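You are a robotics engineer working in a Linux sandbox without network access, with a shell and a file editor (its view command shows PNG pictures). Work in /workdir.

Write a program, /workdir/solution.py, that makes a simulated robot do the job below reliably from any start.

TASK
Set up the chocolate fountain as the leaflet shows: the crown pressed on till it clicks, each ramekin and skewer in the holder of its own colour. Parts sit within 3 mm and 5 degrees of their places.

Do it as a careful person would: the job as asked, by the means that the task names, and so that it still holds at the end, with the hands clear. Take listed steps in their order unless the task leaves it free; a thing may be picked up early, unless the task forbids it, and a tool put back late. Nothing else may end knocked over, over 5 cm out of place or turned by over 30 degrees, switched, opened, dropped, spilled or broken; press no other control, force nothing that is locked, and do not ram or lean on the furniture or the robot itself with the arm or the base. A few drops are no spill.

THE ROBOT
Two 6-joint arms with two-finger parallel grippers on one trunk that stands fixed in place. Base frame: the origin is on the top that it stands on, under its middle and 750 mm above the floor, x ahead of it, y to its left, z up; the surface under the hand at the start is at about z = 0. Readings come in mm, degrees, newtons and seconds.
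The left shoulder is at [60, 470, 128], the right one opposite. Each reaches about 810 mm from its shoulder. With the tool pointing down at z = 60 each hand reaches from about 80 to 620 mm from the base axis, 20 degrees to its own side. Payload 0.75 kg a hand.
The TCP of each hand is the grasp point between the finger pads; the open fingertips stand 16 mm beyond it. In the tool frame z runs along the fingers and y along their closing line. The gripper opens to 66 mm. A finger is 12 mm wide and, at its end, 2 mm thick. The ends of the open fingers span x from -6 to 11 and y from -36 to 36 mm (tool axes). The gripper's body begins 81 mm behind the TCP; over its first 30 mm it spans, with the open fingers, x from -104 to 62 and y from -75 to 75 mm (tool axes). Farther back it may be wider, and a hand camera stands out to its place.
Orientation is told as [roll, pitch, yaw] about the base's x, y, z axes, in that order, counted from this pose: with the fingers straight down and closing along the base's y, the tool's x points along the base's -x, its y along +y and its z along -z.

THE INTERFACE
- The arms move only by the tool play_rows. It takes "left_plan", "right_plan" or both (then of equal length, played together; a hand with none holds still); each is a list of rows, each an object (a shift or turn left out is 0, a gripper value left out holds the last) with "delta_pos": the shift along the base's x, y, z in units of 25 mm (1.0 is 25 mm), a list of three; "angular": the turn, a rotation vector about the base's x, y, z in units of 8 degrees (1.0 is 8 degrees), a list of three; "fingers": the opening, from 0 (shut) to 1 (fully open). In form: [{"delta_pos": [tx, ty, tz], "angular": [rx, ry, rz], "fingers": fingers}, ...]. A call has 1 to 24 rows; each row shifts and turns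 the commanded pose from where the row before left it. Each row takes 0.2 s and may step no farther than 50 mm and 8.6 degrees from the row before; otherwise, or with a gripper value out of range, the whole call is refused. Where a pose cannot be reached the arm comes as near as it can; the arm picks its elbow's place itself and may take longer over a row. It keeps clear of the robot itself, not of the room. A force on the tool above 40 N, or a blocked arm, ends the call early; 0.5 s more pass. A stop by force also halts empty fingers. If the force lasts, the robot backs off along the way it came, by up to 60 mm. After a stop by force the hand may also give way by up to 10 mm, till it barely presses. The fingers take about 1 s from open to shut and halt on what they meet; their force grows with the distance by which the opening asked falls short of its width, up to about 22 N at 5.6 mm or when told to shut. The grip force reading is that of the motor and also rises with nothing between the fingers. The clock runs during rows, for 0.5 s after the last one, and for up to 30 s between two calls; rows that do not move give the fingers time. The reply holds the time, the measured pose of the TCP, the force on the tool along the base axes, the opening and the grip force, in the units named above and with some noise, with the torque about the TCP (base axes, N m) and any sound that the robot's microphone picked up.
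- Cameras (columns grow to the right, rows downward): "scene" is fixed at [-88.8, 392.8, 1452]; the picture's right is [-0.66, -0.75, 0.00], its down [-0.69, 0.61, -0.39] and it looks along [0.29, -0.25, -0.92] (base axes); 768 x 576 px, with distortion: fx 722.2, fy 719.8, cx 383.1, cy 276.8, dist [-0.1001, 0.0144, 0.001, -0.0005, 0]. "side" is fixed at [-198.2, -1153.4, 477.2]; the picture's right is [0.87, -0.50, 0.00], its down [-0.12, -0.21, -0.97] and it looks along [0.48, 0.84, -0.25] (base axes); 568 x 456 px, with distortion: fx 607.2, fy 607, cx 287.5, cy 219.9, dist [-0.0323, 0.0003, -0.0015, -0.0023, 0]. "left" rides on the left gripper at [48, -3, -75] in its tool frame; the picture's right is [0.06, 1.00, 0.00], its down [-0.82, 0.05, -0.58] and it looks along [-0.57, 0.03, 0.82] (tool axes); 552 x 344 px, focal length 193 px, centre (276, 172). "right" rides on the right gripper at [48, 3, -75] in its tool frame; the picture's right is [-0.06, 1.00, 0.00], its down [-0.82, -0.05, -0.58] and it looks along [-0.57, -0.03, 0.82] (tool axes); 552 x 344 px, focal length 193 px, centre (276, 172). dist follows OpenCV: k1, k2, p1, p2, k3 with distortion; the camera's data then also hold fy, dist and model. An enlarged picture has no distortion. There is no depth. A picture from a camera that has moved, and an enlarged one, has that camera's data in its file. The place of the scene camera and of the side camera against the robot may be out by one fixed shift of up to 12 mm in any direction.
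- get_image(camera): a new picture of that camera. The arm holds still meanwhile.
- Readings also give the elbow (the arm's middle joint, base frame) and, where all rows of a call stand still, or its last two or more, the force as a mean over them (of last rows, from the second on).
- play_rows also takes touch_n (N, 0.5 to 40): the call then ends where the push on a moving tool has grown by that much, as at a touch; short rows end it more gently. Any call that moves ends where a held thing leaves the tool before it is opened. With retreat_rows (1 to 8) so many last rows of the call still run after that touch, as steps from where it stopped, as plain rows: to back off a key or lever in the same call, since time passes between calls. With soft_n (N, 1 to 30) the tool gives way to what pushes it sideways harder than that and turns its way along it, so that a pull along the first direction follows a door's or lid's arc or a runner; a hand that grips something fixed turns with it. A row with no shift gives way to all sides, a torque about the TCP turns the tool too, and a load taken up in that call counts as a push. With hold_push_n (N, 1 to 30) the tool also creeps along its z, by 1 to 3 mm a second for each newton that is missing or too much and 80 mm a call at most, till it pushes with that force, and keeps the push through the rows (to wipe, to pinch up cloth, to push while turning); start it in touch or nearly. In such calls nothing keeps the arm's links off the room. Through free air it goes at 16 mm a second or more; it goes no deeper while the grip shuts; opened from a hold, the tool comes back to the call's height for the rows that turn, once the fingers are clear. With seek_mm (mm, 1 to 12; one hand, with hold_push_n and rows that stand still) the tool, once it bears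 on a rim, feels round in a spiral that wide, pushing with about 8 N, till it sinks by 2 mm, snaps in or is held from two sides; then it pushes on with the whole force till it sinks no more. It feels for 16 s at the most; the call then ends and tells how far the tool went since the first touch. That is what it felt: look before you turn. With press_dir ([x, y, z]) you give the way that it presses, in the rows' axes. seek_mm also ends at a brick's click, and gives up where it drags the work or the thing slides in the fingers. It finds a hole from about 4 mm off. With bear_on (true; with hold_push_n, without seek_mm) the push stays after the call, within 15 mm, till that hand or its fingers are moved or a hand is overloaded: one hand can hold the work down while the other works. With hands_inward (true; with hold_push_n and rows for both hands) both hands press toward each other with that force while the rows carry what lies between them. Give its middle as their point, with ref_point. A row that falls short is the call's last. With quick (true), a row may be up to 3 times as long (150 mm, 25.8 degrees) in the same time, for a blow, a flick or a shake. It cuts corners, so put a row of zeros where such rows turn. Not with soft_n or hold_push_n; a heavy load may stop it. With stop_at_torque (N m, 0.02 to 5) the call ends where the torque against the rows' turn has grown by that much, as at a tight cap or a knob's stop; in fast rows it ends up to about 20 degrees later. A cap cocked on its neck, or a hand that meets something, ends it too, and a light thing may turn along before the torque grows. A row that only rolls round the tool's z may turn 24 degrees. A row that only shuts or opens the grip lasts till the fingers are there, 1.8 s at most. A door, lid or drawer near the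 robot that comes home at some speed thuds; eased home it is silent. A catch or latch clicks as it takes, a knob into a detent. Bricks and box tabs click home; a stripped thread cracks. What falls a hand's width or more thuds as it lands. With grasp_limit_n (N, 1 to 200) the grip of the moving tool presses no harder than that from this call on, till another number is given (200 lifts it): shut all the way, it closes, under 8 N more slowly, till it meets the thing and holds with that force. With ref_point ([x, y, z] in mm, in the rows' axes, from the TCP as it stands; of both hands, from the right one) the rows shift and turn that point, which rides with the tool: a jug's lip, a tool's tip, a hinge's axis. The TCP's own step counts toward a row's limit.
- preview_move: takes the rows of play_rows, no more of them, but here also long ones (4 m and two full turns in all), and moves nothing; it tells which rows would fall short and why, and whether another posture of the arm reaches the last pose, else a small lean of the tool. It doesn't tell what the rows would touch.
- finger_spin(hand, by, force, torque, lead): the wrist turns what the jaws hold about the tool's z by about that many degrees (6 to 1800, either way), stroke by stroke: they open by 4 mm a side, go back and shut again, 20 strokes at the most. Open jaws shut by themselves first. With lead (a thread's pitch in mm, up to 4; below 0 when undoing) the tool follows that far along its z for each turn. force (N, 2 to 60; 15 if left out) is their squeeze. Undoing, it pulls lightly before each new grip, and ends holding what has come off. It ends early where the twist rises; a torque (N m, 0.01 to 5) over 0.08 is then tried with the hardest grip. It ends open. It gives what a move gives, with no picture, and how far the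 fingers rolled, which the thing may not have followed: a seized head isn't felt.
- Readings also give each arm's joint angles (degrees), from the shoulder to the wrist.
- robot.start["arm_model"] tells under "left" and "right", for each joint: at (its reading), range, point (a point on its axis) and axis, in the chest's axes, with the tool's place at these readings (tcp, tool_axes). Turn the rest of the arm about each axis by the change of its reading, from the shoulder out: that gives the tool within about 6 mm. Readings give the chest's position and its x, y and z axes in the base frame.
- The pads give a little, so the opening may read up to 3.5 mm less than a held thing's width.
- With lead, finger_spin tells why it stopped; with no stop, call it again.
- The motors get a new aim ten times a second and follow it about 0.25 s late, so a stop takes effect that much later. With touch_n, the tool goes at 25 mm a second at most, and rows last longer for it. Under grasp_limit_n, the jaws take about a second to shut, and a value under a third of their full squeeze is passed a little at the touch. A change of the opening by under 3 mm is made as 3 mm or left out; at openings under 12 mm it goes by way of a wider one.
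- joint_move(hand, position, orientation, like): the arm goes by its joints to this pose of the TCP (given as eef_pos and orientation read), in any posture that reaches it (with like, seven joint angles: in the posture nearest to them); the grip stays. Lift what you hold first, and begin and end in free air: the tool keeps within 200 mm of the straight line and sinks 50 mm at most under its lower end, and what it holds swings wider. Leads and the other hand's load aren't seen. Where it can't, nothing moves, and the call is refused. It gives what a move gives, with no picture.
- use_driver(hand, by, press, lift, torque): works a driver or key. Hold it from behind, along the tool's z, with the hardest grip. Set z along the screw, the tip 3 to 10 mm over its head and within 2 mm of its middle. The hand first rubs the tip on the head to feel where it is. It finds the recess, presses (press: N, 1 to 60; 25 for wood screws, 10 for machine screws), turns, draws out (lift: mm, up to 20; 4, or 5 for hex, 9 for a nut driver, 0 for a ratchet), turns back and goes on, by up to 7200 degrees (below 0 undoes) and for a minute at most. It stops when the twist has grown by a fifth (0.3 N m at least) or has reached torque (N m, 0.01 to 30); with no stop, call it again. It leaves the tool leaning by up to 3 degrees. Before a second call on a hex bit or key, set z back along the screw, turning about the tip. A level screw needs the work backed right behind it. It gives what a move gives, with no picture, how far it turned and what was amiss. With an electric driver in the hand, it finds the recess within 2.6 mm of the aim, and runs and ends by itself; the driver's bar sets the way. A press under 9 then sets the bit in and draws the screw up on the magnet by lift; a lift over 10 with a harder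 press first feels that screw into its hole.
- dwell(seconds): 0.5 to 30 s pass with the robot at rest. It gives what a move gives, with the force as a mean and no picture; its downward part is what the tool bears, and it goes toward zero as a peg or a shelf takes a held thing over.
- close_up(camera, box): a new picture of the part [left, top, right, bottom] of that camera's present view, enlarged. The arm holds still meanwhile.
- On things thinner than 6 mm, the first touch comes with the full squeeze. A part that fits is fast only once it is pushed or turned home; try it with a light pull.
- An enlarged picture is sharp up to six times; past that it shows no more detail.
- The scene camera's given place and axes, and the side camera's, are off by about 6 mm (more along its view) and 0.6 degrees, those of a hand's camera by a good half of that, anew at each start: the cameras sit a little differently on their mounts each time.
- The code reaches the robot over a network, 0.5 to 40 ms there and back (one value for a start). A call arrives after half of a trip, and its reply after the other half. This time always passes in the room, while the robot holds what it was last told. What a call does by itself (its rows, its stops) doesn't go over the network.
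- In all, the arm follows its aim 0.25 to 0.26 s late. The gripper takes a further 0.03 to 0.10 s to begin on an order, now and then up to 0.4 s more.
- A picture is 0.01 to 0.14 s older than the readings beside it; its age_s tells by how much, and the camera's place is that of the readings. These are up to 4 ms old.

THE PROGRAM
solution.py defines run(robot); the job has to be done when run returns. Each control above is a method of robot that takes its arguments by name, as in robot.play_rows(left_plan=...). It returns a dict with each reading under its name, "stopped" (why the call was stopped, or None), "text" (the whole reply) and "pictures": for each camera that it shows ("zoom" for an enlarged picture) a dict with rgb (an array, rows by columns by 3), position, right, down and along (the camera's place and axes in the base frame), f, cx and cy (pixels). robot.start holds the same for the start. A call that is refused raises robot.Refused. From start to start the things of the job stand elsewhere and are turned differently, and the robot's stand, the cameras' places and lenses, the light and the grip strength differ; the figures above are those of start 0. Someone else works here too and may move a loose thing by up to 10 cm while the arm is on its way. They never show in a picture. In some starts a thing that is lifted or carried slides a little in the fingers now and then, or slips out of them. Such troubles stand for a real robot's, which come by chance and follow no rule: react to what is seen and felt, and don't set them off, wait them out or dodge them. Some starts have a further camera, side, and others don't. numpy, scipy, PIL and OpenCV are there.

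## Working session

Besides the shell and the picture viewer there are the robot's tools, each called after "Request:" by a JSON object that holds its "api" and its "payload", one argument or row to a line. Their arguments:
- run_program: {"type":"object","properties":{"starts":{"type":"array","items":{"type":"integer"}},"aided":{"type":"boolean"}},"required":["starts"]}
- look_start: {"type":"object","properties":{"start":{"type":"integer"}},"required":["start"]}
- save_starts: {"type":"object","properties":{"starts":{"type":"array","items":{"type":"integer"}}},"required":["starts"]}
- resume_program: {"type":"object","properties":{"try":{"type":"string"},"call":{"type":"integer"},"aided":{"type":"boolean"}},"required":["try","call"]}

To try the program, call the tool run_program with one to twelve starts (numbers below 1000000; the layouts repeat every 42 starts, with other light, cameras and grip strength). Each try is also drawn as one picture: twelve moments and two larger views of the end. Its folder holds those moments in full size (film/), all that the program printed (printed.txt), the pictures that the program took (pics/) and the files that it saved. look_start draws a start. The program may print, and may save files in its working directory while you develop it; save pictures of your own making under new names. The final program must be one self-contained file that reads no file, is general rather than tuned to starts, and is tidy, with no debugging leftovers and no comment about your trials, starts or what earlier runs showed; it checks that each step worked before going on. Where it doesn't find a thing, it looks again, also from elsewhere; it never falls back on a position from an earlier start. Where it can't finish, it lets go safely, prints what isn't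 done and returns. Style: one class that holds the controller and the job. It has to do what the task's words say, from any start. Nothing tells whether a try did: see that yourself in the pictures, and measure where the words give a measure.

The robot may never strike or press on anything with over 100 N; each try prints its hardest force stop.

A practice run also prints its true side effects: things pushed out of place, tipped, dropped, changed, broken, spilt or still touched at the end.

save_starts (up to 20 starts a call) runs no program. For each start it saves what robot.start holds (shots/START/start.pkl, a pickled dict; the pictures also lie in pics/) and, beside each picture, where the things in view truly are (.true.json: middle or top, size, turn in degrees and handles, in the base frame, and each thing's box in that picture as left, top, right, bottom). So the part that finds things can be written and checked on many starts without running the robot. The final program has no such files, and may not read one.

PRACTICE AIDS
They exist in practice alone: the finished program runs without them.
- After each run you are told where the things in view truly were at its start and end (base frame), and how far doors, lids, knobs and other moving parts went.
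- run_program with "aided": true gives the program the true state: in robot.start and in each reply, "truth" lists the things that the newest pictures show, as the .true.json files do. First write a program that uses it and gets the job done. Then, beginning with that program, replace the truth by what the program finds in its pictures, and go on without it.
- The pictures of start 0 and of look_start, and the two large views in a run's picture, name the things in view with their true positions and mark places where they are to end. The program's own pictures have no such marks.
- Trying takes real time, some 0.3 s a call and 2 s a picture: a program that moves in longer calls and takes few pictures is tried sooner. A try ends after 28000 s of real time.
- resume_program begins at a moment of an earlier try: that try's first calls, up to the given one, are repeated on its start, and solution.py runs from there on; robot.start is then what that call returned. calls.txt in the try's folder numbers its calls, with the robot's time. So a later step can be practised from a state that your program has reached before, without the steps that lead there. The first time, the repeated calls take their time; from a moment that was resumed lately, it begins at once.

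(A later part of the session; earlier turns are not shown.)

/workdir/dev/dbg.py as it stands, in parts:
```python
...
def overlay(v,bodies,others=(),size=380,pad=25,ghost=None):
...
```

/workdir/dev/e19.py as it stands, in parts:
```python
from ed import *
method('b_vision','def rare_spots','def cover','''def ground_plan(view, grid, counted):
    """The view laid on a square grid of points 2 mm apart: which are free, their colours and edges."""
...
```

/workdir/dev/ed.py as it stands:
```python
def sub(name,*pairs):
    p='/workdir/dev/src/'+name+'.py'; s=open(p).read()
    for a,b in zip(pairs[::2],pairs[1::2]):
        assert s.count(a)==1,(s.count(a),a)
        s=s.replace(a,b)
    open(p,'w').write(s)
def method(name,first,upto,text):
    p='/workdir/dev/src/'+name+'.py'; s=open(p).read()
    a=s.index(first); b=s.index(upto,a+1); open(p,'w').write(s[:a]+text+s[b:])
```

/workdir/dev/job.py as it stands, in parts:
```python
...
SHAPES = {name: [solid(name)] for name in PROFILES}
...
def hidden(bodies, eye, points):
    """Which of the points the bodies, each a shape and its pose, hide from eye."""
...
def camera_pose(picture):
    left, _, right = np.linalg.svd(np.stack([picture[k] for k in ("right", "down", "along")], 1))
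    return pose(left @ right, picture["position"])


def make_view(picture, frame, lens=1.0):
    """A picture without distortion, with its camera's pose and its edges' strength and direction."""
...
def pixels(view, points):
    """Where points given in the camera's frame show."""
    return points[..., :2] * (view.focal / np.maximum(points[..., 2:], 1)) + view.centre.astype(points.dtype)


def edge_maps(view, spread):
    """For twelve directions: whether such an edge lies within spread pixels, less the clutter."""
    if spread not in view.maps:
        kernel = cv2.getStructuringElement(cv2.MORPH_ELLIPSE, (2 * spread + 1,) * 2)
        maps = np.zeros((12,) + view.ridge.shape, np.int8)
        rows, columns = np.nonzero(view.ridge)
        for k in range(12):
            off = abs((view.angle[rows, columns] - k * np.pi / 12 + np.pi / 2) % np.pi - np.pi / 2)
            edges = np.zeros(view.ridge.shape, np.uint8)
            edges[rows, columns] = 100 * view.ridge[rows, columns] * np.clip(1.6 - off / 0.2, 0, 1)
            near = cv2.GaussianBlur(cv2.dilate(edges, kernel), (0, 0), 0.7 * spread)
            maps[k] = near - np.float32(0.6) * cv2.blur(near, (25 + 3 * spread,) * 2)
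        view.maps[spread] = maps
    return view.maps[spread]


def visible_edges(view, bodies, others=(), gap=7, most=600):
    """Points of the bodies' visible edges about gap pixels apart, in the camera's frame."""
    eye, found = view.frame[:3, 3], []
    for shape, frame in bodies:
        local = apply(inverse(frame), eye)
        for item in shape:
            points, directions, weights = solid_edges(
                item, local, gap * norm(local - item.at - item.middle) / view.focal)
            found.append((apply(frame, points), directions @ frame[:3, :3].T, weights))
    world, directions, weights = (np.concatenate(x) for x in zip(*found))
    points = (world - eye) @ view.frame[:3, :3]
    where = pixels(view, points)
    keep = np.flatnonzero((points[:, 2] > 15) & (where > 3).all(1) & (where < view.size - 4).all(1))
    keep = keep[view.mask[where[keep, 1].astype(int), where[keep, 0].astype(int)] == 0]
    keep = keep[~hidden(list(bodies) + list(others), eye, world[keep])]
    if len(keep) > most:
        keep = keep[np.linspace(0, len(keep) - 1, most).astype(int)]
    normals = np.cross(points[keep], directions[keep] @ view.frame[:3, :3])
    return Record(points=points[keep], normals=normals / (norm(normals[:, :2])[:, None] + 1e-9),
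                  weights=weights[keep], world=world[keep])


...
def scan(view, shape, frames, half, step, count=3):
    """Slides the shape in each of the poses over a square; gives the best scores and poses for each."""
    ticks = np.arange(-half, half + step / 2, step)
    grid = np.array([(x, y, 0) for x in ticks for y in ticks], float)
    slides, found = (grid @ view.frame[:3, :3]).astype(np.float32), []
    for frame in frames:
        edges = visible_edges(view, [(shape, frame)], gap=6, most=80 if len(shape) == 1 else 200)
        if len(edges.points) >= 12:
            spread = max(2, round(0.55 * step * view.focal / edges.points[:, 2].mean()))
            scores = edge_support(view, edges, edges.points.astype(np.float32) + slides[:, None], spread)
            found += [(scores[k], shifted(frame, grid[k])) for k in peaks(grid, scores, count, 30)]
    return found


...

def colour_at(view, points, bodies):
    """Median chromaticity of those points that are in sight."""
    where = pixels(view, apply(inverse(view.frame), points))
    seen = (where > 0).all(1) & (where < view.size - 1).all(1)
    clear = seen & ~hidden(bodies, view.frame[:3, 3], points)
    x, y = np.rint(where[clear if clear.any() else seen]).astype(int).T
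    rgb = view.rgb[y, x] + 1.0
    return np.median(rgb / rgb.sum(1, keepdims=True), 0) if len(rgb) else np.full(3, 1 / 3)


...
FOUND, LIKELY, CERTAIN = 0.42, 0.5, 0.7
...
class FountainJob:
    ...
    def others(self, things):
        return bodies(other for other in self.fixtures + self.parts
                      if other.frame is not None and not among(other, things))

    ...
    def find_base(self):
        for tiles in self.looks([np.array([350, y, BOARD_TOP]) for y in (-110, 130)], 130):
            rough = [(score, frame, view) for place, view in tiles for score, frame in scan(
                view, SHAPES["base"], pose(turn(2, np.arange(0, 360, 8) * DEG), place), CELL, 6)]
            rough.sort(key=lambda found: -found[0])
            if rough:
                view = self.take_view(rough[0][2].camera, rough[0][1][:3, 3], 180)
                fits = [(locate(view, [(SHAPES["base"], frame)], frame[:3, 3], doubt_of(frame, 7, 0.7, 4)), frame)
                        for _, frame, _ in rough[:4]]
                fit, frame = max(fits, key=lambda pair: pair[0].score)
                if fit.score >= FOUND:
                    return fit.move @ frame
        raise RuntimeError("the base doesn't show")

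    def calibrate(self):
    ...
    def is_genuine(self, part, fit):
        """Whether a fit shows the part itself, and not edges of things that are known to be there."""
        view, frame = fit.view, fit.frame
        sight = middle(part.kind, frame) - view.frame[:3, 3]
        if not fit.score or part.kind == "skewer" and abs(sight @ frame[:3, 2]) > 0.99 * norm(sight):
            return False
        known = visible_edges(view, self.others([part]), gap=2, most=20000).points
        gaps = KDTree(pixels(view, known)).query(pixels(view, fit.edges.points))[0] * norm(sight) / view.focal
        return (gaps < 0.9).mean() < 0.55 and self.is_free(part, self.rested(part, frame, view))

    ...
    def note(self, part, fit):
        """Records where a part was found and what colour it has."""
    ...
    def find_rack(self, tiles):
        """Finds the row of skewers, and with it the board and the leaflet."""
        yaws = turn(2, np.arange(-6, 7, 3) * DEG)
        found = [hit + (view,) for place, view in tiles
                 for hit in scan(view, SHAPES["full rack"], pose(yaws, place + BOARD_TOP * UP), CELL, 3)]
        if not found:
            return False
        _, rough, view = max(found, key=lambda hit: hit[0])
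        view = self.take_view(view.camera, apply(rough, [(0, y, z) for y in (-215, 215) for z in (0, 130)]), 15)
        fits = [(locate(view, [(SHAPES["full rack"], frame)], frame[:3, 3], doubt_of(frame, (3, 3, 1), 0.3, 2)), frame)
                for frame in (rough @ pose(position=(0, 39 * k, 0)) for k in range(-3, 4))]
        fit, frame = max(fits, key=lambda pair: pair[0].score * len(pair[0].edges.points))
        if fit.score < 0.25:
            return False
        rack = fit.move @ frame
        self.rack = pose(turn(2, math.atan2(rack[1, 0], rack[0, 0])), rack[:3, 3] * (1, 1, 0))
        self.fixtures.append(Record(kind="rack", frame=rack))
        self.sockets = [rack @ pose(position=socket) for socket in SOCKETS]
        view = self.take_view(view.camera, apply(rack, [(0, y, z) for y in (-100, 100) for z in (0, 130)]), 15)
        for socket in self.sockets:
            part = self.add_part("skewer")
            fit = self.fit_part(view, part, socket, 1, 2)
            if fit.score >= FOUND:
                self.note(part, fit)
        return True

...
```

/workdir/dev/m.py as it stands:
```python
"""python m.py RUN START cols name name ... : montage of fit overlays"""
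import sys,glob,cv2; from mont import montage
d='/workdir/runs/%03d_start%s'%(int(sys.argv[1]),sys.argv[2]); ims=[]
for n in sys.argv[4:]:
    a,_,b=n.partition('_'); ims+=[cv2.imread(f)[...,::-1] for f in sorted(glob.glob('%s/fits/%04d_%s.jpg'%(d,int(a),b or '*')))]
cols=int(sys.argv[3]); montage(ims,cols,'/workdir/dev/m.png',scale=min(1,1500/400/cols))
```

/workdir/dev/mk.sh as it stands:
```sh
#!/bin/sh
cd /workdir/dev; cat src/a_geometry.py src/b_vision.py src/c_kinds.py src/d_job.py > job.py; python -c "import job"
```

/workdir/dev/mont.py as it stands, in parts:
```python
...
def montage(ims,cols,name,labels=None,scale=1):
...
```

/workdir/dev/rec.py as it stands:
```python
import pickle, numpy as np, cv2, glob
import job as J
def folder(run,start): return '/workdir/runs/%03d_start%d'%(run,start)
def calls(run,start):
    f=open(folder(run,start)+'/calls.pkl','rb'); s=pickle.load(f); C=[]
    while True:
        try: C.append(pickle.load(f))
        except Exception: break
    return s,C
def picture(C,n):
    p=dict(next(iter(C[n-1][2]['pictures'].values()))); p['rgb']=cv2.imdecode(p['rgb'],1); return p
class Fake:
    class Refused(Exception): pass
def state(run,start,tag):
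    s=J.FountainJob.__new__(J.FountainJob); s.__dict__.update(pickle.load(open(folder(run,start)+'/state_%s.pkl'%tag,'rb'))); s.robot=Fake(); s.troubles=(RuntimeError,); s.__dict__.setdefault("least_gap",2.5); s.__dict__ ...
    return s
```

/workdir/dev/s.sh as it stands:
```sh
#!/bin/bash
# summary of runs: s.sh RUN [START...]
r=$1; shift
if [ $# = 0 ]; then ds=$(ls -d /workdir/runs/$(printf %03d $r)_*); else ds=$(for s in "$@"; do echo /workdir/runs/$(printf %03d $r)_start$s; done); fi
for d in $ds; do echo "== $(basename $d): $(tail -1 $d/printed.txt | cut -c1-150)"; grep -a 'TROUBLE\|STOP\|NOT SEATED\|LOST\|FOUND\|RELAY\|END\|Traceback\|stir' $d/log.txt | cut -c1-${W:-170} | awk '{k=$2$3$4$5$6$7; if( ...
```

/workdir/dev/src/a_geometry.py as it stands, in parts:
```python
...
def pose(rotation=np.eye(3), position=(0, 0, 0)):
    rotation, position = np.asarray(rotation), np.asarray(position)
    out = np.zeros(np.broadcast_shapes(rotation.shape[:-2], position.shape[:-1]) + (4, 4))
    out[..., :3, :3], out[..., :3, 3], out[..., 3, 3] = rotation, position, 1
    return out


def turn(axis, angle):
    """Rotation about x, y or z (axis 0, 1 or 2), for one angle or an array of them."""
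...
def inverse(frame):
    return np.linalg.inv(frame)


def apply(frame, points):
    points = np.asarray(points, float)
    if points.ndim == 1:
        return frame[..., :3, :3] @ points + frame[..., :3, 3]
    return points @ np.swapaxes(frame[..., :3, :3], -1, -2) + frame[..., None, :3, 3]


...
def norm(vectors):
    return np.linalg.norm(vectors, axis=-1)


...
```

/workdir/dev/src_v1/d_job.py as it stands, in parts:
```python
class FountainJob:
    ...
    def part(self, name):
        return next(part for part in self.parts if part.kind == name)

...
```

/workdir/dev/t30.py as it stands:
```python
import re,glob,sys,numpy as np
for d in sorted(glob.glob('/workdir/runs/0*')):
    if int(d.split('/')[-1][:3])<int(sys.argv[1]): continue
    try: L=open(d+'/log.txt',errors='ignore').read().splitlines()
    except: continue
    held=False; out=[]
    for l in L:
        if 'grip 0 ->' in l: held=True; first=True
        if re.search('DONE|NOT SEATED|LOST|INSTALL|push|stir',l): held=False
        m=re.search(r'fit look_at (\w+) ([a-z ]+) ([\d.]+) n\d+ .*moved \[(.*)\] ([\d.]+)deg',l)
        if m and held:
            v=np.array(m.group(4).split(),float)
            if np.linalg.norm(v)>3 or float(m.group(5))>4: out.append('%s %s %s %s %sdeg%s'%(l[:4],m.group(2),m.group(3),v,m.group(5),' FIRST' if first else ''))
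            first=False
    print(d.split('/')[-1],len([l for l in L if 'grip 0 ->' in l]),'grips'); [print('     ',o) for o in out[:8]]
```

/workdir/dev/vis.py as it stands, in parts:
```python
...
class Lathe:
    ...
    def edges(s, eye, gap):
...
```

```bash
cd /workdir/dev && H=45 ./s.sh 19 | grep -v ' stir '; python t30.py 19
```

```text
== 019_start0: The fountain is set up.
 302 TROUBLE RuntimeError('the small tier slid in the fingers') < install fetch lift
 590 END 779s cpu 55s mem 610MB
== 019_start1: The fountain is set up.
 143 STOP stopped in row 5 (left hand): the held thing left the tool; the commanded pose is now the measured one
 143 TROUBLE RuntimeError('the arm was stopped: stopped in row 5 (left hand): the held thing left the tool; the commanded pose is now the measured one') < install fetch l
 144 LOST basin [400.  308.5  42.7] t0.4
 152 FOUND basin [399.9 310.1  11.9] t0.1 None
 333 STOP stopped in row 5 (right hand): the held thing left the tool; the commanded pose is now the measured one
 333 TROUBLE RuntimeError('the arm was stopped: stopped in row 5 (right hand): the held thing left the tool; the commanded pose is now the measured one') < install fetch 
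 334 LOST crown [ 387.  -400.3   31.5] t0.6
 342 FOUND crown [ 387.  -397.6   -0.1] t0.4 None
 597 END 803s cpu 59s mem 628MB
== 019_start10: The fountain is set up.
  86 TROUBLE RuntimeError("the skewers' rack doesn't show") < get_ready survey
 569 FOUND skewer [ 447.9 -220.8   24. ] t5.5 2
 622 FOUND skewer [ 449.2 -262.2   24. ] t4.7 3
 661 FOUND skewer [ 447.1 -260.8   24. ] t4.3 0
 674 TROUBLE RuntimeError("the other hand can't take the skewer") < install hand_over
 715 LOST skewer [ 464.6 -277.6   -1.3] t1.9
 740 FOUND skewer [452.8 -73.3  24. ] t4.4 4
 751 TROUBLE RuntimeError("the fingers don't get round the skewer") < install fetch close_in
 769 TROUBLE RuntimeError('the grip on the skewer failed') < install fetch close_in
 801 TROUBLE RuntimeError("the skewer's tip doesn't show") < install place sight_tip
 829 TROUBLE RuntimeError('the grip on the skewer failed') < install fetch close_in
 883 TROUBLE RuntimeError('no room for the fingers at the skewer') < install fetch close_in aim_at
 940 TROUBLE RuntimeError('the grip on the skewer failed') < install fetch close_in
 946 LOST skewer [ 484.  -199.9   14.3] t88.7
 973 FOUND skewer [ 445.1 -147.5   24. ] t5.4 1
1017 END 1359s cpu 141s mem 704MB
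== 019_start2: The fountain is set up.
 405 TROUBLE RuntimeError('the skewer jams') < install place descend
 407 STOP stopped in row 4 (left hand): the held thing left the tool; the commanded pose is now the measured one
 407 TROUBLE RuntimeError('the arm was stopped: stopped in row 4 (left hand): the held thing left the tool; the commanded pose is now the measured one') < back_off glide
 407 TROUBLE RuntimeError('the skewer slipped out') < install look_in_hand
 408 LOST skewer [362.4 181.4  57.5] t1.2
 417 FOUND skewer [363.5 189.2  24. ] t3.9 0
 573 END 774s cpu 57s mem 610MB
== 019_start6: The fountain is set up.
 554 END 773s cpu 52s mem 611MB
== 019_start7: The fountain is set up.
 278 STOP stopped in row 12 (left hand): the held thing left the tool; the commanded pose is now the measured one
 278 TROUBLE RuntimeError('the arm was stopped: stopped in row 12 (left hand): the held thing left the tool; the commanded pose is now the measured one') < install place 
 279 LOST medium tier [356.   77.9 244.2] t0.3
 303 FOUND medium tier [382.  111.   75.5] t87.3 None
 622 END 830s cpu 61s mem 603MB
019_start0 20 grips
       297 small tier 0.88 [-0.3  0.3 -4.1] 1.2deg FIRST
       479 skewer 0.74 [ 1.6 -1.1  2.4] 0.4deg
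019_start1 23 grips
       417 skewer 0.70 [-2.4 -2.3 -3.1] 0.6deg
       487 skewer 0.66 [-2.3 -1.1 -1.8] 0.3deg
019_start10 33 grips
       515 crown 0.72 [-1.9  2.5 -0.4] 0.6deg FIRST
       585 skewer 0.76 [-0.2  0.2  4.7] 1.3deg
       635 skewer 0.77 [ 2.8 -4.  -0.4] 4.6deg FIRST
019_start2 21 grips
       381 skewer 0.58 [-0.1  0.5 -3.8] 2.6deg
       471 skewer 0.85 [ 0.3  2.8 -1.5] 1.9deg FIRST
019_start6 19 grips
        99 ramekin 0.68 [ 0.  -0.1 -4.8] 1.7deg
       317 crown 0.63 [ 2.8  2.6 -1.2] 0.2deg FIRST
       375 skewer 0.77 [-1.7 -5.1 -2. ] 4.3deg
       451 skewer 0.77 [-2.1 -5.6 -3.3] 3.5deg
       523 skewer 0.67 [-0.4 -2.1 -2.3] 1.3deg
019_start7 21 grips
        76 ramekin 0.54 [-1.1 -0.9 -6. ] 0.3deg
        76 ramekin 0.77 [-0.5 -0.5 -8.7] 1.1deg
       251 large tier 0.73 [-0.1  0.3 -4.2] 0.6deg
       345 small tier 0.69 [-0.1 -0.2 -4.5] 2.1deg
       439 skewer 0.73 [-3.  -5.1 -0.5] 5.6deg
```

```bash
cd /workdir/dev && awk '$1>=30 && $1<=215' ../runs/019_start10/log.txt | grep -av 'travel\|swing\|locate calib' | cut -c1-180 | head -50; ls ../runs/019_start10/fits | head -60 | tr '\n' ' '
```

```text
  35 CAL left [-0.2  -0.06  0.09  0.11 -0.07 -1.68] [-0.42  0.93 -0.  ] [1.   1.05 1.26] 0.9999
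  35 CAL right [-1.07 -0.43  0.65  2.73  0.46  4.53] [ 0.06 -0.84 -0.07] [ 2.7   1.89 -0.72] 0.9984
  35 CAL base [345.1  70.3  12. ] t0.0 56s
  38    locate register_scene plate score 0.82 n 600 [-10.    2.   -5.7] [ 0.53  0.32 -0.39] sd [0.25 0.19 0.68]
  86 TROUBLE RuntimeError("the skewers' rack doesn't show") < get_ready survey
 119 CAL left [-0.2  -0.07  0.12  0.12 -0.11 -1.7 ] [-0.28  0.97 -0.16] [1.   1.16 1.08] 0.9998
 119 CAL right [-1.04 -0.36  0.57  2.71  0.47  4.56] [ 0.27 -0.97  0.  ] [ 2.59  1.77 -0.47] 0.9979
 119 CAL base [345.3  70.5  12. ] t0.0 177s
 122    locate register_scene plate score 0.83 n 600 [-0.2 -0.1  0.2] [ 0.06  0.01 -0.01] sd [0.25 0.19 0.67]
 170 TROUBLE RuntimeError("the skewers' rack doesn't show") < get_ready survey
 203 CAL left [-0.1  -0.12  0.17  0.12 -0.09 -1.68] [-0.28  0.64 -0.22] [1.1  1.11 1.08] 0.9994
 203 CAL right [-1.09 -0.28  0.46  2.76  0.51  4.4 ] [ 0.26 -0.66  0.01] [ 2.61  1.64 -0.44] 0.9979
 203 CAL base [345.7  71.   12. ] t0.0 284s
 206    locate register_scene plate score 0.82 n 600 [-0.4 -0.4 -0.1] [ 0.02 -0.   -0.06] sd [0.25 0.19 0.67]
0007_0.jpg 0009_0.jpg 0011_0.jpg 0013_0.jpg 0016_0.jpg 0018_0.jpg 0020_0.jpg 0022_0.jpg 0024_0.jpg 0028_0.jpg 0030_0.jpg 0033_0.jpg 0035_0.jpg 0038_0.jpg 0091_0.jpg 0093_0.jpg 0095_0.jpg 0097_0.jpg 0100_0.jpg 0102_0.jpg 0104_0.jpg 0106_0.jpg 0108_0.jpg 0112_0.jpg 0114_0.jpg 0117_0.jpg 0119_0.jpg 0122_0.jpg 0175_0.jpg 0177_0.jpg 0179_0.jpg 0181_0.jpg 0184_0.jpg 0186_0.jpg 0188_0.jpg 0190_0.jpg 0192_0.jpg 0196_0.jpg 0198_0.jpg 0201_0.jpg 0203_0.jpg 0206_0.jpg 0254_0.jpg 0254_1.jpg 0254_2.jpg 0254_3.jpg 0254_4.jpg 0254_5.jpg 0256_0.jpg 0257_0.jpg 0258_0.jpg 0259_0.jpg 0260_0.jpg 0261_0.jpg 0262_0.jpg 0263_0.jpg 0264_0.jpg 0265_0.jpg 0274_0.jpg 0281_0.jpg 
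```

View /workdir/runs/019_start10/film.png

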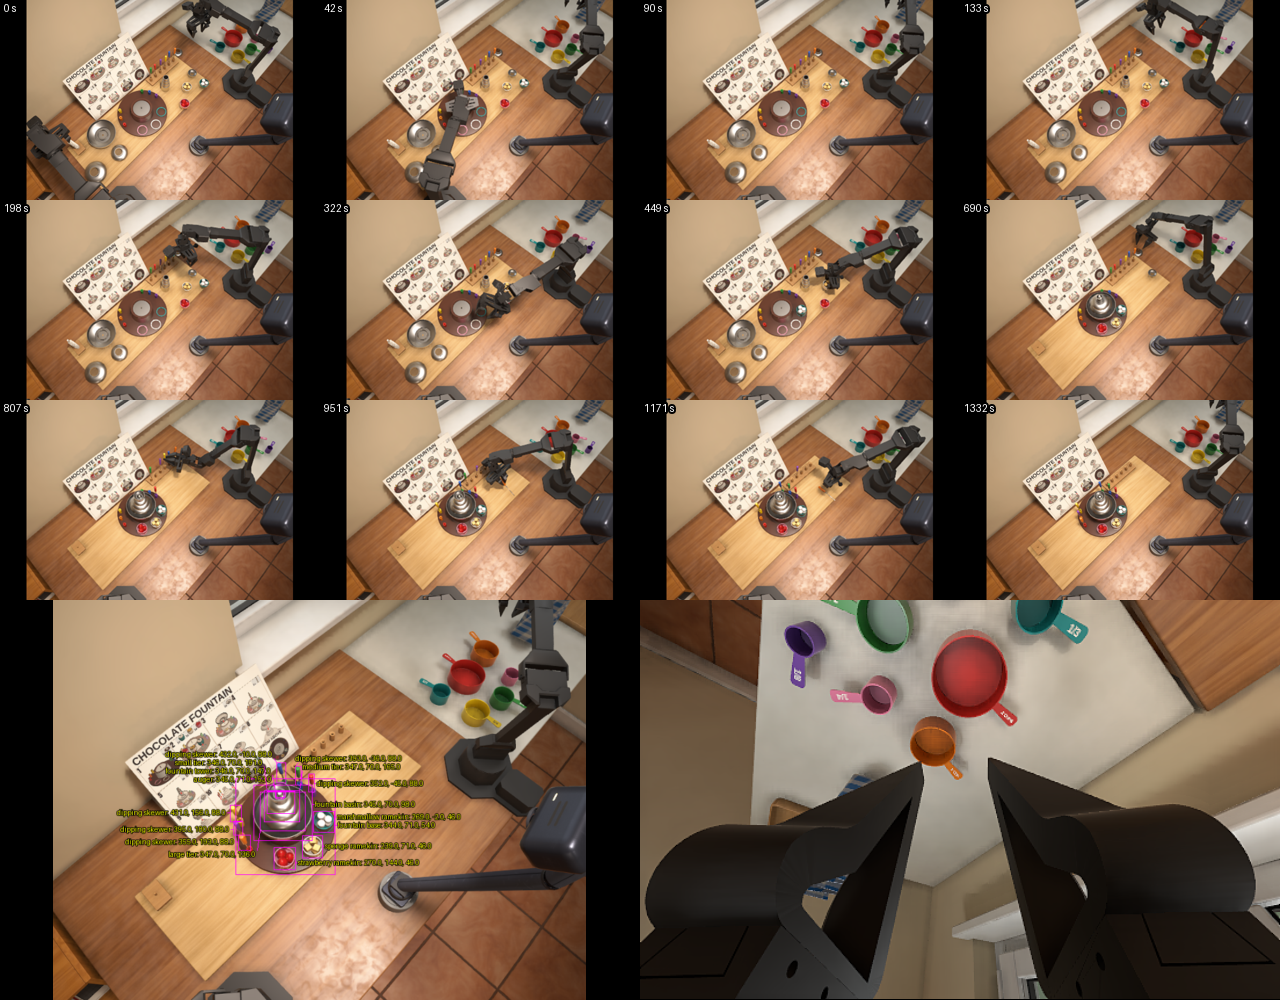

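```bash
cd /workdir/dev && awk '$1>=250 && $1<=290' ../runs/019_start10/log.txt | grep -av 'travel\|swing\|locate calib\|fit_upright' | cut -c1-150 | head -40; cat > t36.py <<'E'
from rec import *; import dbg; from mont import montage
np.set_printoptions(suppress=True,precision=1,linewidth=160)
s=state(19,10,'0086t'); _,C=calls(19,10)
print([(i+1,k['camera']) for i,(n,k,r) in enumerate(C[37:60],37) if n=='close_up'])
T=[]
def view(n):
    p=picture(C,n); v=J.make_view(p,s.scene_fix@J.camera_pose(p)); v.camera='scene'; return v
for place,n in zip(J.WORKSPACE,range(39,54)): T.append((place,view(n)))
yaws=J.turn(2,np.arange(-6,7,3)*J.DEG)
found=[hit+(v,place) for place,v in T for hit in J.scan(v,J.SHAPES['full rack'],J.pose(yaws,place+12*J.UP),J.CELL,3)]
found.sort(key=lambda h:-h[0])
for h in found[:8]: print('%.2f'%h[0],h[1][:3,3],h[3])
print([ (round(float(h[0]),2),h[1][:2,3].tolist()) for h in found if abs(h[1][0,3]-453)<15][:5])
montage([dbg.overlay(h[2],[(J.SHAPES['full rack'],h[1])],[],size=500) for h in (found[0],next(h for h in found if abs(h[1][0,3]-453)<15))],2,'m.png')
E
python t36.py
```

```text
 254    fit find_rack right skewer 0.75 n22 [ 452.1 -139.9   23.7] t0.8 moved [ 0.1 -0.1 -0.2] 0.7deg
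 254    fit find_rack right skewer 0.00 n8 [ 452.8 -179.2   23.8] t0.1 moved [0. 0. 0.] 0.0deg
 254    fit find_rack right skewer 0.00 n2 [ 453.  -218.2   23.8] t0.1 moved [0. 0. 0.] 0.0deg
 254    fit find_rack right skewer 0.00 n0 [ 453.2 -257.2   23.7] t0.1 moved [0. 0. 0.] 0.0deg
 254    fit find_rack right skewer 0.00 n0 [ 453.4 -296.2   23.6] t0.1 moved [0. 0. 0.] 0.0deg
 254    fit find_rack right skewer 0.00 n0 [ 453.5 -335.2   23.5] t0.1 moved [0. 0. 0.] 0.0deg
 256   note basin 0.80 [405.  307.7  12.2] t0.1 slid 2.0
 257   note large tier 0.89 [284.4 458.9  11.9] t0.3 slid 0.0
 258   note medium tier 0.85 [272.1 309.   12.7] t0.4 slid 1.0
 259   note small tier 0.71 [ 478.9 -375.7   12.1] t0.4 slid 5.0
 260   note tower 0.76 [ 359.3 -129.9   12. ] t0.4 slid 3.0
 261   note auger 0.75 [445.7 442.4  24. ] t0.2 slid 8.0
 262   note ramekin 0.96 [ 206.8 -123.3   12.2] t0.5 slid 0.0
 263   note ramekin 0.95 [ 266.8 -212.5   12.2] t0.4 slid 0.0
 264   note ramekin 0.92 [ 210.5 -300.3   12.3] t0.2 slid 1.0
 265   note crown 0.72 [ 306.1 -309.2   12.8] t1.4 slid -13.0
 265   odd [(0.75, -41, -63), (0.49, 499, -287), (0.45, 505, -245), (0.34, -55, -409), (0.25, 297, -547), (0.22, -9, 51), (0.21, 259, -531)]
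 266   not genuine skewer 0.65 [-31.1 -29.3  -2.4] t15.6
 268   not genuine skewer 0.86 [ 464.3 -277.8   -1.2] t2.0
 271   not genuine skewer 0.72 [-36.8  -7.7   2.5] t13.4
 272   not genuine skewer 0.72 [-36.8  -7.7   2.5] t13.4
 272   not genuine skewer 0.65 [-31.1 -29.3  -2.4] t15.6
 272   not genuine skewer 0.56 [  18.7 -364.     6.6] t92.3
 272   not genuine skewer 0.72 [-36.8  -7.7   2.5] t13.4
 272   not genuine skewer 0.65 [-31.1 -29.3  -2.4] t15.6
 272   not genuine skewer 0.56 [  18.7 -364.     6.6] t92.3
 272   not genuine skewer 0.72 [-36.8  -7.7   2.5] t13.4
 272   not genuine skewer 0.65 [-31.1 -29.3  -2.4] t15.6
 272   not genuine skewer 0.56 [  18.7 -364.     6.6] t92.3
 272   not genuine skewer 0.72 [-36.8  -7.7   2.5] t13.4
 272   not genuine skewer 0.65 [-31.1 -29.3  -2.4] t15.6
 272   not genuine skewer 0.56 [  18.7 -364.     6.6] t92.3
 272   not genuine skewer 0.72 [-36.8  -7.7   2.5] t13.4
 272   not genuine skewer 0.65 [-31.1 -29.3  -2.4] t15.6
 272   not genuine skewer 0.56 [  18.7 -364.     6.6] t92.3
 272   not genuine skewer 0.72 [-36.8  -7.7   2.5] t13.4
 272   not genuine skewer 0.65 [-31.1 -29.3  -2.4] t15.6
 272   not genuine skewer 0.56 [  18.7 -364.     6.6] t92.3
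 272   not genuine skewer 0.72 [-36.8  -7.7   2.5] t13.4
 272   not genuine skewer 0.65 [-31.1 -29.3  -2.4] t15.6
[(38, 'scene'), (39, 'scene'), (40, 'scene'), (41, 'scene'), (42, 'scene'), (43, 'scene'), (44, 'scene'), (45, 'scene'), (46, 'scene'), (47, 'scene'), (48, 'scene'), (49, 'scene'), (50, 'scene'), (51, 'scene'), (52, 'scene'), (53, 'scene'), (54, 'scene'), (56, 'left'), (57, 'left'), (59, 'left'), (60, 'left')]
0.55 [103. 553.  24.] [ 20. 500.  12.]
0.53 [133. 586.  24.] [ 20. 500.  12.]
0.49 [ 85. 526.  24.] [ 20. 500.  12.]
0.27 [ 454. -207.   24.] [ 500. -200.   12.]
0.23 [ 454. -168.   24.] [ 500. -200.   12.]
0.22 [ 451. -207.   24.] [ 500. -200.   12.]
0.22 [ 454. -246.   24.] [ 500. -200.   12.]
0.21 [ 451. -246.   24.] [ 500. -200.   12.]
[(0.27, [454.0, -207.0]), (0.23, [454.0, -168.0]), (0.22, [451.0, -207.0]), (0.22, [454.0, -246.0]), (0.21, [451.0, -246.0])]
```

View /workdir/dev/m.png

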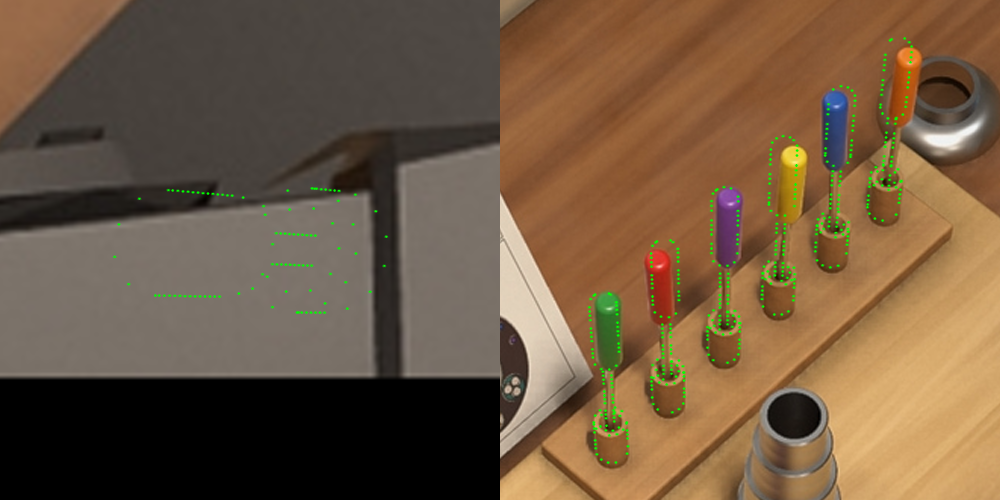

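```bash
cd /workdir/dev && awk '$1>=392 && $1<=420' ../runs/019_start2/log.txt | grep -av 'travel\|swing' | cut -c1-140 | head -32; echo; awk '$1>=276 && $1<=325' ../runs/019_start7/log.txt | grep -av 'swing\|not genuine' | cut -c1-170 | head -36; python m.py 19 7 4 303 306 311 313
```

```text
 394    fit look_at left skewer 0.64 n80 [366.6 200.6  74.9] t1.6 moved [-0.7  0.8 -0. ] 1.6deg
 394   tip None
 396    fit look_at left skewer 0.68 n81 [351.7 176.1  73.3] t1.1 moved [-0.1 -0.6 -1.1] 1.1deg
 396   tip -3.2
 398    fit look_at left skewer 0.54 n83 [370.4 203.4  73. ] t0.3 moved [ 0.  -0.   0.1] 0.1deg
 398   tip -1.7000000000000002
 399    fit look_at left skewer 0.56 n80 [370.1 203.6  73.1] t0.5 moved [ 0.1 -0.2  0.1] 0.1deg
 399    locate align plate score 0.71 n 300 [0.1 0.6 0.9] [0.32 0.11 0.18] sd [0.18 0.17 0.3 ]
 401   push to 36 h 36.0 off [ 0.2 -0.3] F [0.4, -0.8, 5.2]
 402    fit look_at left skewer 0.58 n78 [360.1 187.4  60.5] t0.3 moved [0.1 0.1 0. ] 0.3deg
 402    locate align plate score 0.70 n 335 [-0.5  0.   0.3] [0.29 0.23 0.08] sd [0.19 0.16 0.29]
 402   settle 0 [1.  0.  1.7]
 403   push to 22 h 21.9 off [ 0.1 -0.4] F [0.1, -1.0, 5.7]
 404   push to 4 h 15.1 off [ 6.3 -6.9] F [1.5, -0.5, 16.1]
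 405   stir to 4 h 12.9 off [ 2.8 -4. ] F [3.6, -3.1, 6.1]
 405 TROUBLE RuntimeError('the skewer jams') < install place descend
 406   grip 0 -> 10.1
 407 STOP stopped in row 4 (left hand): the held thing left the tool; the commanded pose is now the measured one
 407 TROUBLE RuntimeError('the arm was stopped: stopped in row 4 (left hand): the held thing left the tool; the commanded pose is now the me
 407 INSTALL skewer [362.6 184.   36.8] t1.1 571s
 407 TROUBLE RuntimeError('the skewer slipped out') < install look_in_hand
 408   grip 0 -> 0.0
 408 LOST skewer [362.4 181.4  57.5] t1.2
 411    locate review_base plate score 0.80 n 600 [ 0.2 -0.1  0. ] [-0.    0.   -0.05] sd [0.09 0.07 0.1 ]
 413    fit review scene tower 0.00 n0 [351.2  68.2  82. ] t0.0 moved [0. 0. 0.] 0.0deg
 413    fit review scene crown 0.53 n231 [351.7  66.7 205.3] t2.1 moved [-0.  -1.5  2.3] 2.1deg
 413 INSTALL skewer [ 460.4 -188.8   24. ] t1.4 578s
 414    fit find_again scene skewer 0.66 n131 [366.6 192.2  50.4] t11.5 moved [-7.3  6.3 -8.3] 11.2deg
 415    fit find_again scene skewer 0.85 n106 [364.  189.4  23. ] t3.9 moved [-0.2  2.6 -1.2] 3.9deg
 416    fit find_again scene skewer 0.18 n111 [ 458.7 -108.5   26.9] t2.3 moved [-0.7  0.8 -0.5] 0.9deg
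 417    fit find_again scene skewer 0.08 n110 [ 459.2 -148.9   26.4] t1.7 moved [-0.2  0.3 -0.2] 0.3deg
 417   note skewer 0.85 [363.5 189.2  24. ] t3.9 slid 1.0

 277    fit look_at left medium tier 0.84 n226 [252.3 237.9  40.2] t0.2 moved [-1.6 -0.2 -0.3] 0.3deg
 278 STOP stopped in row 12 (left hand): the held thing left the tool; the commanded pose is now the measured one
 278 TROUBLE RuntimeError('the arm was stopped: stopped in row 12 (left hand): the held thing left the tool; the commanded pose is now the measured one') < install place 
 279   grip 0 -> 0.0
 279 LOST medium tier [356.   77.9 244.2] t0.3
 281   travel left [ 50. -15.  85.   0. 100.   0.] err [-0.8  2.5  9.6]
 282    locate review_base plate score 0.82 n 600 [ 0.3 -0.3  0. ] [-0.    0.    0.01] sd [0.08 0.07 0.1 ]
 284 INSTALL medium tier None 402s
 285    fit find_again scene medium tier 0.15 n364 [351.8  80.6 244.5] t3.8 moved [-3.8  1.9  0.3] 3.5deg
 286    fit find_again scene medium tier 0.38 n253 [396.3  19.7 143.7] t14.1 moved [ 0.1 -0.3 -8.7] 14.1deg
 302    fit fit_upright scene medium tier 0.14 n112 [ 521.4 -311.3   10.6] t1.2 moved [0.3 0.2 1.6] 2.9deg
 302   odd [(0.36, 387, 115), (0.22, 239, 425), (0.19, 237, 235), (0.18, 241, -317), (0.17, 527, 239), (0.16, 241, -181), (0.12, 489, 391)]
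 303   note medium tier 0.85 [382.  111.   75.5] t87.3 slid 12.0
 303 FOUND medium tier [382.  111.   75.5] t87.3 None
 303   plan ('left', 35, 4.1) 0.5s
 306   travel left [ -47.    8.  147.   -2.  -52. -105.] err [ 4.1  4.7 -5.9]
 307    fit look_at left medium tier 0.71 n263 [383.7 111.2  68.9] t87.7 moved [ 1.7  0.2 -6.7] 0.4deg
 311   settle 2 [-0.3 -0.9  0.4]
 312   grip 0 -> 42.0
 314    fit look_at left medium tier 0.77 n220 [384.4 112.8  96.1] t86.9 moved [0.9 0.4 0.9] 0.5deg
 317   travel left [-43.  28.  49. -28.  83.  55.] err [ 4.4  1.6 -1.5]
 318    fit look_at left medium tier 0.71 n223 [397.9  20.9 231.6] t1.0 moved [-0.1 -0.4 -0.2] 0.0deg
 318    locate align tower score 0.70 n 77 [ 1.3 -0.6 -0.1] [-0.05 -0.21  0.  ] sd [0.25 0.36 0.59]
 321   settle 2 [ 1.6  0.6 -0.1]
 322   push to 53 h 52.9 off [-0.7  0.5] F [15.4, -14.8, 4.7]
 323    fit look_at left medium tier 0.69 n224 [392.3  19.9 205.2] t0.2 moved [-0.  -0.  -0.1] 0.1deg
 323    locate align tower score 0.68 n 79 [-0.1 -0.2  0.1] [ 0.02 -0.14  0.  ] sd [0.27 0.35 0.41]
 323   settle 0 [-0.7  0.7  1.7]
 324   push to 39 h 37.3 off [-0.5  0.4] F [15.8, -14.7, 4.3]
 325   push to 30 h 27.6 off [-0.2 -0.3] F [15.6, -15.4, 4.5]
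```

View /workdir/dev/m.png

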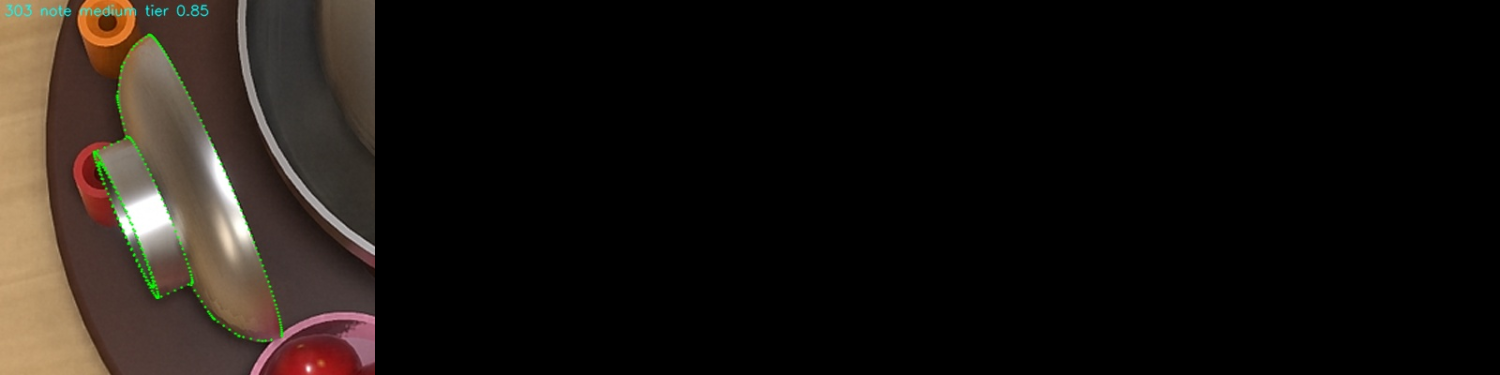

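```bash
cd /workdir/dev && cat > e22.py <<'E'
from ed import *
sub('b_vision','def visible_edges(view, bodies, others=(), gap=7, most=600):\n    """Points of the bodies\' visible edges about gap pixels apart, in the camera\'s frame."""',
'def visible_edges(view, bodies, others=(), gap=7, most=600, cropped=True):\n    """Points of the bodies\' visible edges about gap pixels apart, in the camera\'s frame."""',
'''    where = pixels(view, points)
    keep = np.flatnonzero((points[:, 2] > 15) & (where > 3).all(1) & (where < view.size - 4).all(1))
    keep = keep[view.mask[where[keep, 1].astype(int), where[keep, 0].astype(int)] == 0]
''','''    keep = np.flatnonzero(points[:, 2] > 15)
    if cropped:
        keep = keep[in_picture(view, points[keep])]
''',
'def edge_maps(','''def in_picture(view, points):
    """Which of the points, given in the camera's frame, fall on an unmasked part of the picture."""
    where = pixels(view, points)
    x, y = np.clip(where, 0, view.size - 1).astype(int).T
    return (where > 3).all(1) & (where < view.size - 4).all(1) & (view.mask[y, x] == 0)


def edge_maps(''',
'np.nonzero(view.ridge)','np.nonzero(view.ridge * (view.mask == 0))',
'gap=6, most=80 if len(shape) == 1 else 200)','gap=6, most=80 if len(shape) == 1 else 200, cropped=False)')
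method('b_vision','def colour_at','\n    return np.median(rgb','''def colour_at(view, points, bodies):
    """Median chromaticity of those points that are in sight; None if hardly any is."""
    local = apply(inverse(view.frame), points)
    clear = in_picture(view, local) & ~hidden(bodies, view.frame[:3, 3], points)
    x, y = np.rint(pixels(view, local[clear])).astype(int).T
    rgb = view.rgb[y, x] + 1.0''')
sub('b_vision','if len(rgb) else np.full(3, 1 / 3)','if len(rgb) >= 4 else None')
E
grep -n "colour_at" -B3 -A3 src/d_job.py | head -40; python - <<'E'
from rec import *; import glob,re
np.set_printoptions(suppress=True,precision=2,linewidth=160)
from scipy.optimize import linear_sum_assignment as lsa
import itertools
for d in sorted(glob.glob('/workdir/runs/01[89]*')):
    run,start=int(d[-20:].split('/')[-1][:3]),int(d.split('start')[1])
    tag=[t for t in sorted(glob.glob(d+'/state_*.pkl')) if 't.pkl' not in t][0].split('state_')[1][:-4]; s=state(run,start,tag); out=[]
    for name in ('ramekin','skewer'):
        P=[p.colour for p in s.parts if p.kind==name and p.colour is not None]; H=s.holder_colours[name]
        D=np.array([J.norm(H-c)**2 for c in P]); costs=sorted(D[np.arange(len(P)),list(k)].sum() for k in itertools.permutations(range(len(H)),len(P)))
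        i,k=lsa(D); out.append('%s n%d best %.3f next %.3f d %s nearest-ok %d'%(name,len(P),costs[0],costs[1],np.sqrt(D[i,k]),(D.argmin(1)==k).all()))
    print(run,start,' | '.join(out))
E
```

```text
470-        self.scene_fix = inverse(fit.move) @ self.scene_fix
471-        for name, (places, radius, height) in HOLDERS.items():
472-            self.holder_colours[name] = np.array([
473:                colour_at(view, apply(fit.move @ self.base.frame, at + circle(radius, height, 40)),
474-                          [(SHAPES["base"], fit.move @ self.base.frame)]) for at in places])
475-
476-    # ------------------------------------------------------------ finding the parts
--
613-        else:
614-            points = apply(fit.frame, np.r_[circle(5.6, 126.8, 16), circle(3, 128.1, 16), circle(6.1, 105, 16)])
615-        if part.kind in HOLDERS:
616:            part.colour = colour_at(fit.view, points, [(SHAPES[part.kind], fit.frame)])
617-        part.frame = self.rested(part, fit.frame, fit.view)
618-
619-    def match_colours(self):
18 0 ramekin n3 best 0.001 next 0.021 d [0.02 0.02 0.02] nearest-ok 1 | skewer n6 best 0.007 next 0.045 d [0.05 0.02 0.04 0.01 0.04 0.01] nearest-ok 1
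18 12 ramekin n3 best 0.017 next 0.032 d [0.04 0.12 0.02] nearest-ok 1 | skewer n6 best 0.013 next 0.042 d [0.04 0.09 0.02 0.01 0.   0.06] nearest-ok 1
18 13 ramekin n3 best 0.003 next 0.026 d [0.02 0.04 0.02] nearest-ok 1 | skewer n6 best 0.006 next 0.042 d [0.01 0.02 0.02 0.01 0.07 0.01] nearest-ok 1
18 27 ramekin n3 best 0.054 next 0.067 d [0.2  0.03 0.11] nearest-ok 0 | skewer n5 best 0.003 next 0.016 d [0.02 0.04 0.01 0.03 0.  ] nearest-ok 1
18 3 ramekin n3 best 0.001 next 0.022 d [0.03 0.01 0.02] nearest-ok 1 | skewer n6 best 0.002 next 0.038 d [0.03 0.01 0.01 0.01 0.   0.03] nearest-ok 1
18 9 ramekin n3 best 0.001 next 0.019 d [0.01 0.03 0.01] nearest-ok 1 | skewer n6 best 0.009 next 0.039 d [0.02 0.03 0.03 0.04 0.06 0.04] nearest-ok 1
19 0 ramekin n3 best 0.001 next 0.021 d [0.02 0.02 0.02] nearest-ok 1 | skewer n6 best 0.006 next 0.043 d [0.02 0.03 0.02 0.04 0.01 0.05] nearest-ok 1
19 1 ramekin n3 best 0.003 next 0.020 d [0.02 0.03 0.05] nearest-ok 1 | skewer n6 best 0.005 next 0.038 d [0.02 0.02 0.01 0.04 0.01 0.05] nearest-ok 1
19 10 ramekin n3 best 0.003 next 0.016 d [0.04 0.02 0.03] nearest-ok 1 | skewer n3 best 0.032 next 0.034 d [0.16 0.08 0.  ] nearest-ok 1
19 2 ramekin n3 best 0.000 next 0.023 d [0.02 0.   0.01] nearest-ok 1 | skewer n6 best 0.007 next 0.041 d [0.02 0.04 0.02 0.03 0.03 0.04] nearest-ok 1
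19 6 ramekin n3 best 0.004 next 0.020 d [0.03 0.05 0.02] nearest-ok 1 | skewer n6 best 0.022 next 0.053 d [0.07 0.06 0.04 0.05 0.1  0.04] nearest-ok 1
19 7 ramekin n3 best 0.001 next 0.020 d [0.01 0.01 0.03] nearest-ok 1 | skewer n6 best 0.004 next 0.041 d [0.01 0.04 0.01 0.02 0.   0.03] nearest-ok 1
```

```bash
cd /workdir/dev && python - <<'E'
import re
s=open('e22.py').read()
s=s.replace("; None if hardly any is.",".").replace("sub('b_vision','if len(rgb) else np.full(3, 1 / 3)','if len(rgb) >= 4 else None')\n","")
exec(s)
from ed import *
sub('d_job','''        if fit.score < 0.25:
            return False
        rack = fit.move @ frame
''','''        rack = fit.move @ frame
        beyond_ends = apply(inverse(view.frame) @ rack, [(0, -137, 20), (0, 137, 20)])
        if fit.score < 0.25 or not in_picture(view, beyond_ends).all():
            return False
''','''        known = visible_edges(view, self.others([part]), gap=2, most=20000).points
''','''        whole = visible_edges(view, [(SHAPES[part.kind], frame)], cropped=False)
        if len(fit.edges.points) < 0.45 * len(whole.points):
            return False
        known = visible_edges(view, self.others([part]), gap=2, most=20000).points
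''','''            if fit.score >= FOUND:
                self.note(part, fit)
        return True
''','''            if fit.score >= FOUND and len(fit.edges.points) >= 40:
                self.note(part, fit)
        return True
''')
E
./mk.sh; sed -i 's/view,bodies,others=(),gap/XX/' /dev/null; python t36.py | tail -9; grep -ah "find_rack" ../runs/01[89]*/log.txt | awk '{print $6,$7}' | sort | head -12 | tr '\n' ';'; grep -a -A16 "SURVEY" ../runs/018_start27/log.txt | cut -c1-120; grep -a "find_rack" ../runs/018_start27/log.txt | cut -c1-120
```

```text
0.27 [ 454. -207.   24.] [ 500. -200.   12.]
0.23 [ 454. -168.   24.] [ 500. -200.   12.]
0.22 [ 451. -207.   24.] [ 500. -200.   12.]
0.22 [ 454. -246.   24.] [ 500. -200.   12.]
0.21 [ 451. -246.   24.] [ 500. -200.   12.]
0.21 [ 454. -207.   24.] [ 500. -200.   12.]
0.20 [ 454. -129.   24.] [ 500. -200.   12.]
0.19 [ 454. -168.   24.] [ 500. -200.   12.]
[(0.27, [454.0, -207.0]), (0.23, [454.0, -168.0]), (0.22, [451.0, -207.0]), (0.22, [454.0, -246.0]), (0.21, [451.0, -246.0])]
0.00 n0;0.00 n0;0.00 n0;0.00 n2;0.00 n8;0.17 n89;0.20 n91;0.69 n88;0.71 n92;0.72 n88;0.72 n89;0.72 n90;  68 SURVEY rack [ 500.4 -221.     0. ] t0.0 121s
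  68    ramekin (array([594., 635.,  29.]), 78) [0.53 0.32 0.15] 0
  68    ramekin (array([ 326., -280.,   34.]), 1) [0.16 0.42 0.42] 2
  68    ramekin (array([ 312., -180.,   34.]), 1) [0.43 0.27 0.3 ] 1
  68    basin (array([446., 253.,  32.]), 0)  None
  68    auger (array([486., 388.,  95.]), 0)  None
  68    tower (array([ 420., -184.,   77.]), 0)  None
  68    large tier (array([284., 376.,  27.]), 1)  None
  68    medium tier (array([279., 236.,  25.]), 0)  None
  68    small tier (array([ 520., -442.,   13.]), 1)  None
  68    crown (array([ 222., -330.,   36.]), 79)  None
  68    skewer None None None
  68    skewer (array([ 500., -164.,   88.]), 1) [0.23 0.52 0.23] 3
  68    skewer (array([ 501., -199.,   88.]), 3) [0.68 0.19 0.14] 0
  68    skewer (array([ 500., -242.,   88.]), 1) [0.36 0.2  0.44] 5
  68    skewer (array([ 498., -280.,   88.]), 3) [0.5  0.41 0.08] 2
  68    skewer (array([ 502., -317.,   88.]), 2) [0.17 0.29 0.54] 4
  51    fit find_rack scene skewer 0.17 n89 [ 500.7 -123.8   25.3] t1.3 moved [0.9 0.7 0.1] 1.2deg
  51    fit find_rack scene skewer 0.84 n88 [ 499.9 -162.6   25. ] t1.0 moved [ 0.2 -0.3  0.2] 0.3deg
  51    fit find_rack scene skewer 0.82 n88 [ 502.  -203.    23.7] t3.4 moved [ 1.   2.8 -0.8] 3.9deg
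  51    fit find_rack scene skewer 0.84 n88 [ 500.7 -241.    24.1] t0.7 moved [-0.1 -0.4  0.1] 0.1deg
  51    fit find_rack scene skewer 0.81 n84 [ 502.1 -281.2   22.9] t3.1 moved [-2.2 -0.3 -0.7] 3.0deg
  51    fit find_rack scene skewer 0.78 n85 [ 502.  -319.5   22.8] t1.9 moved [ 1.2  1.7 -0.4] 2.6degsed: couldn't edit /dev/null: not a regular file
```

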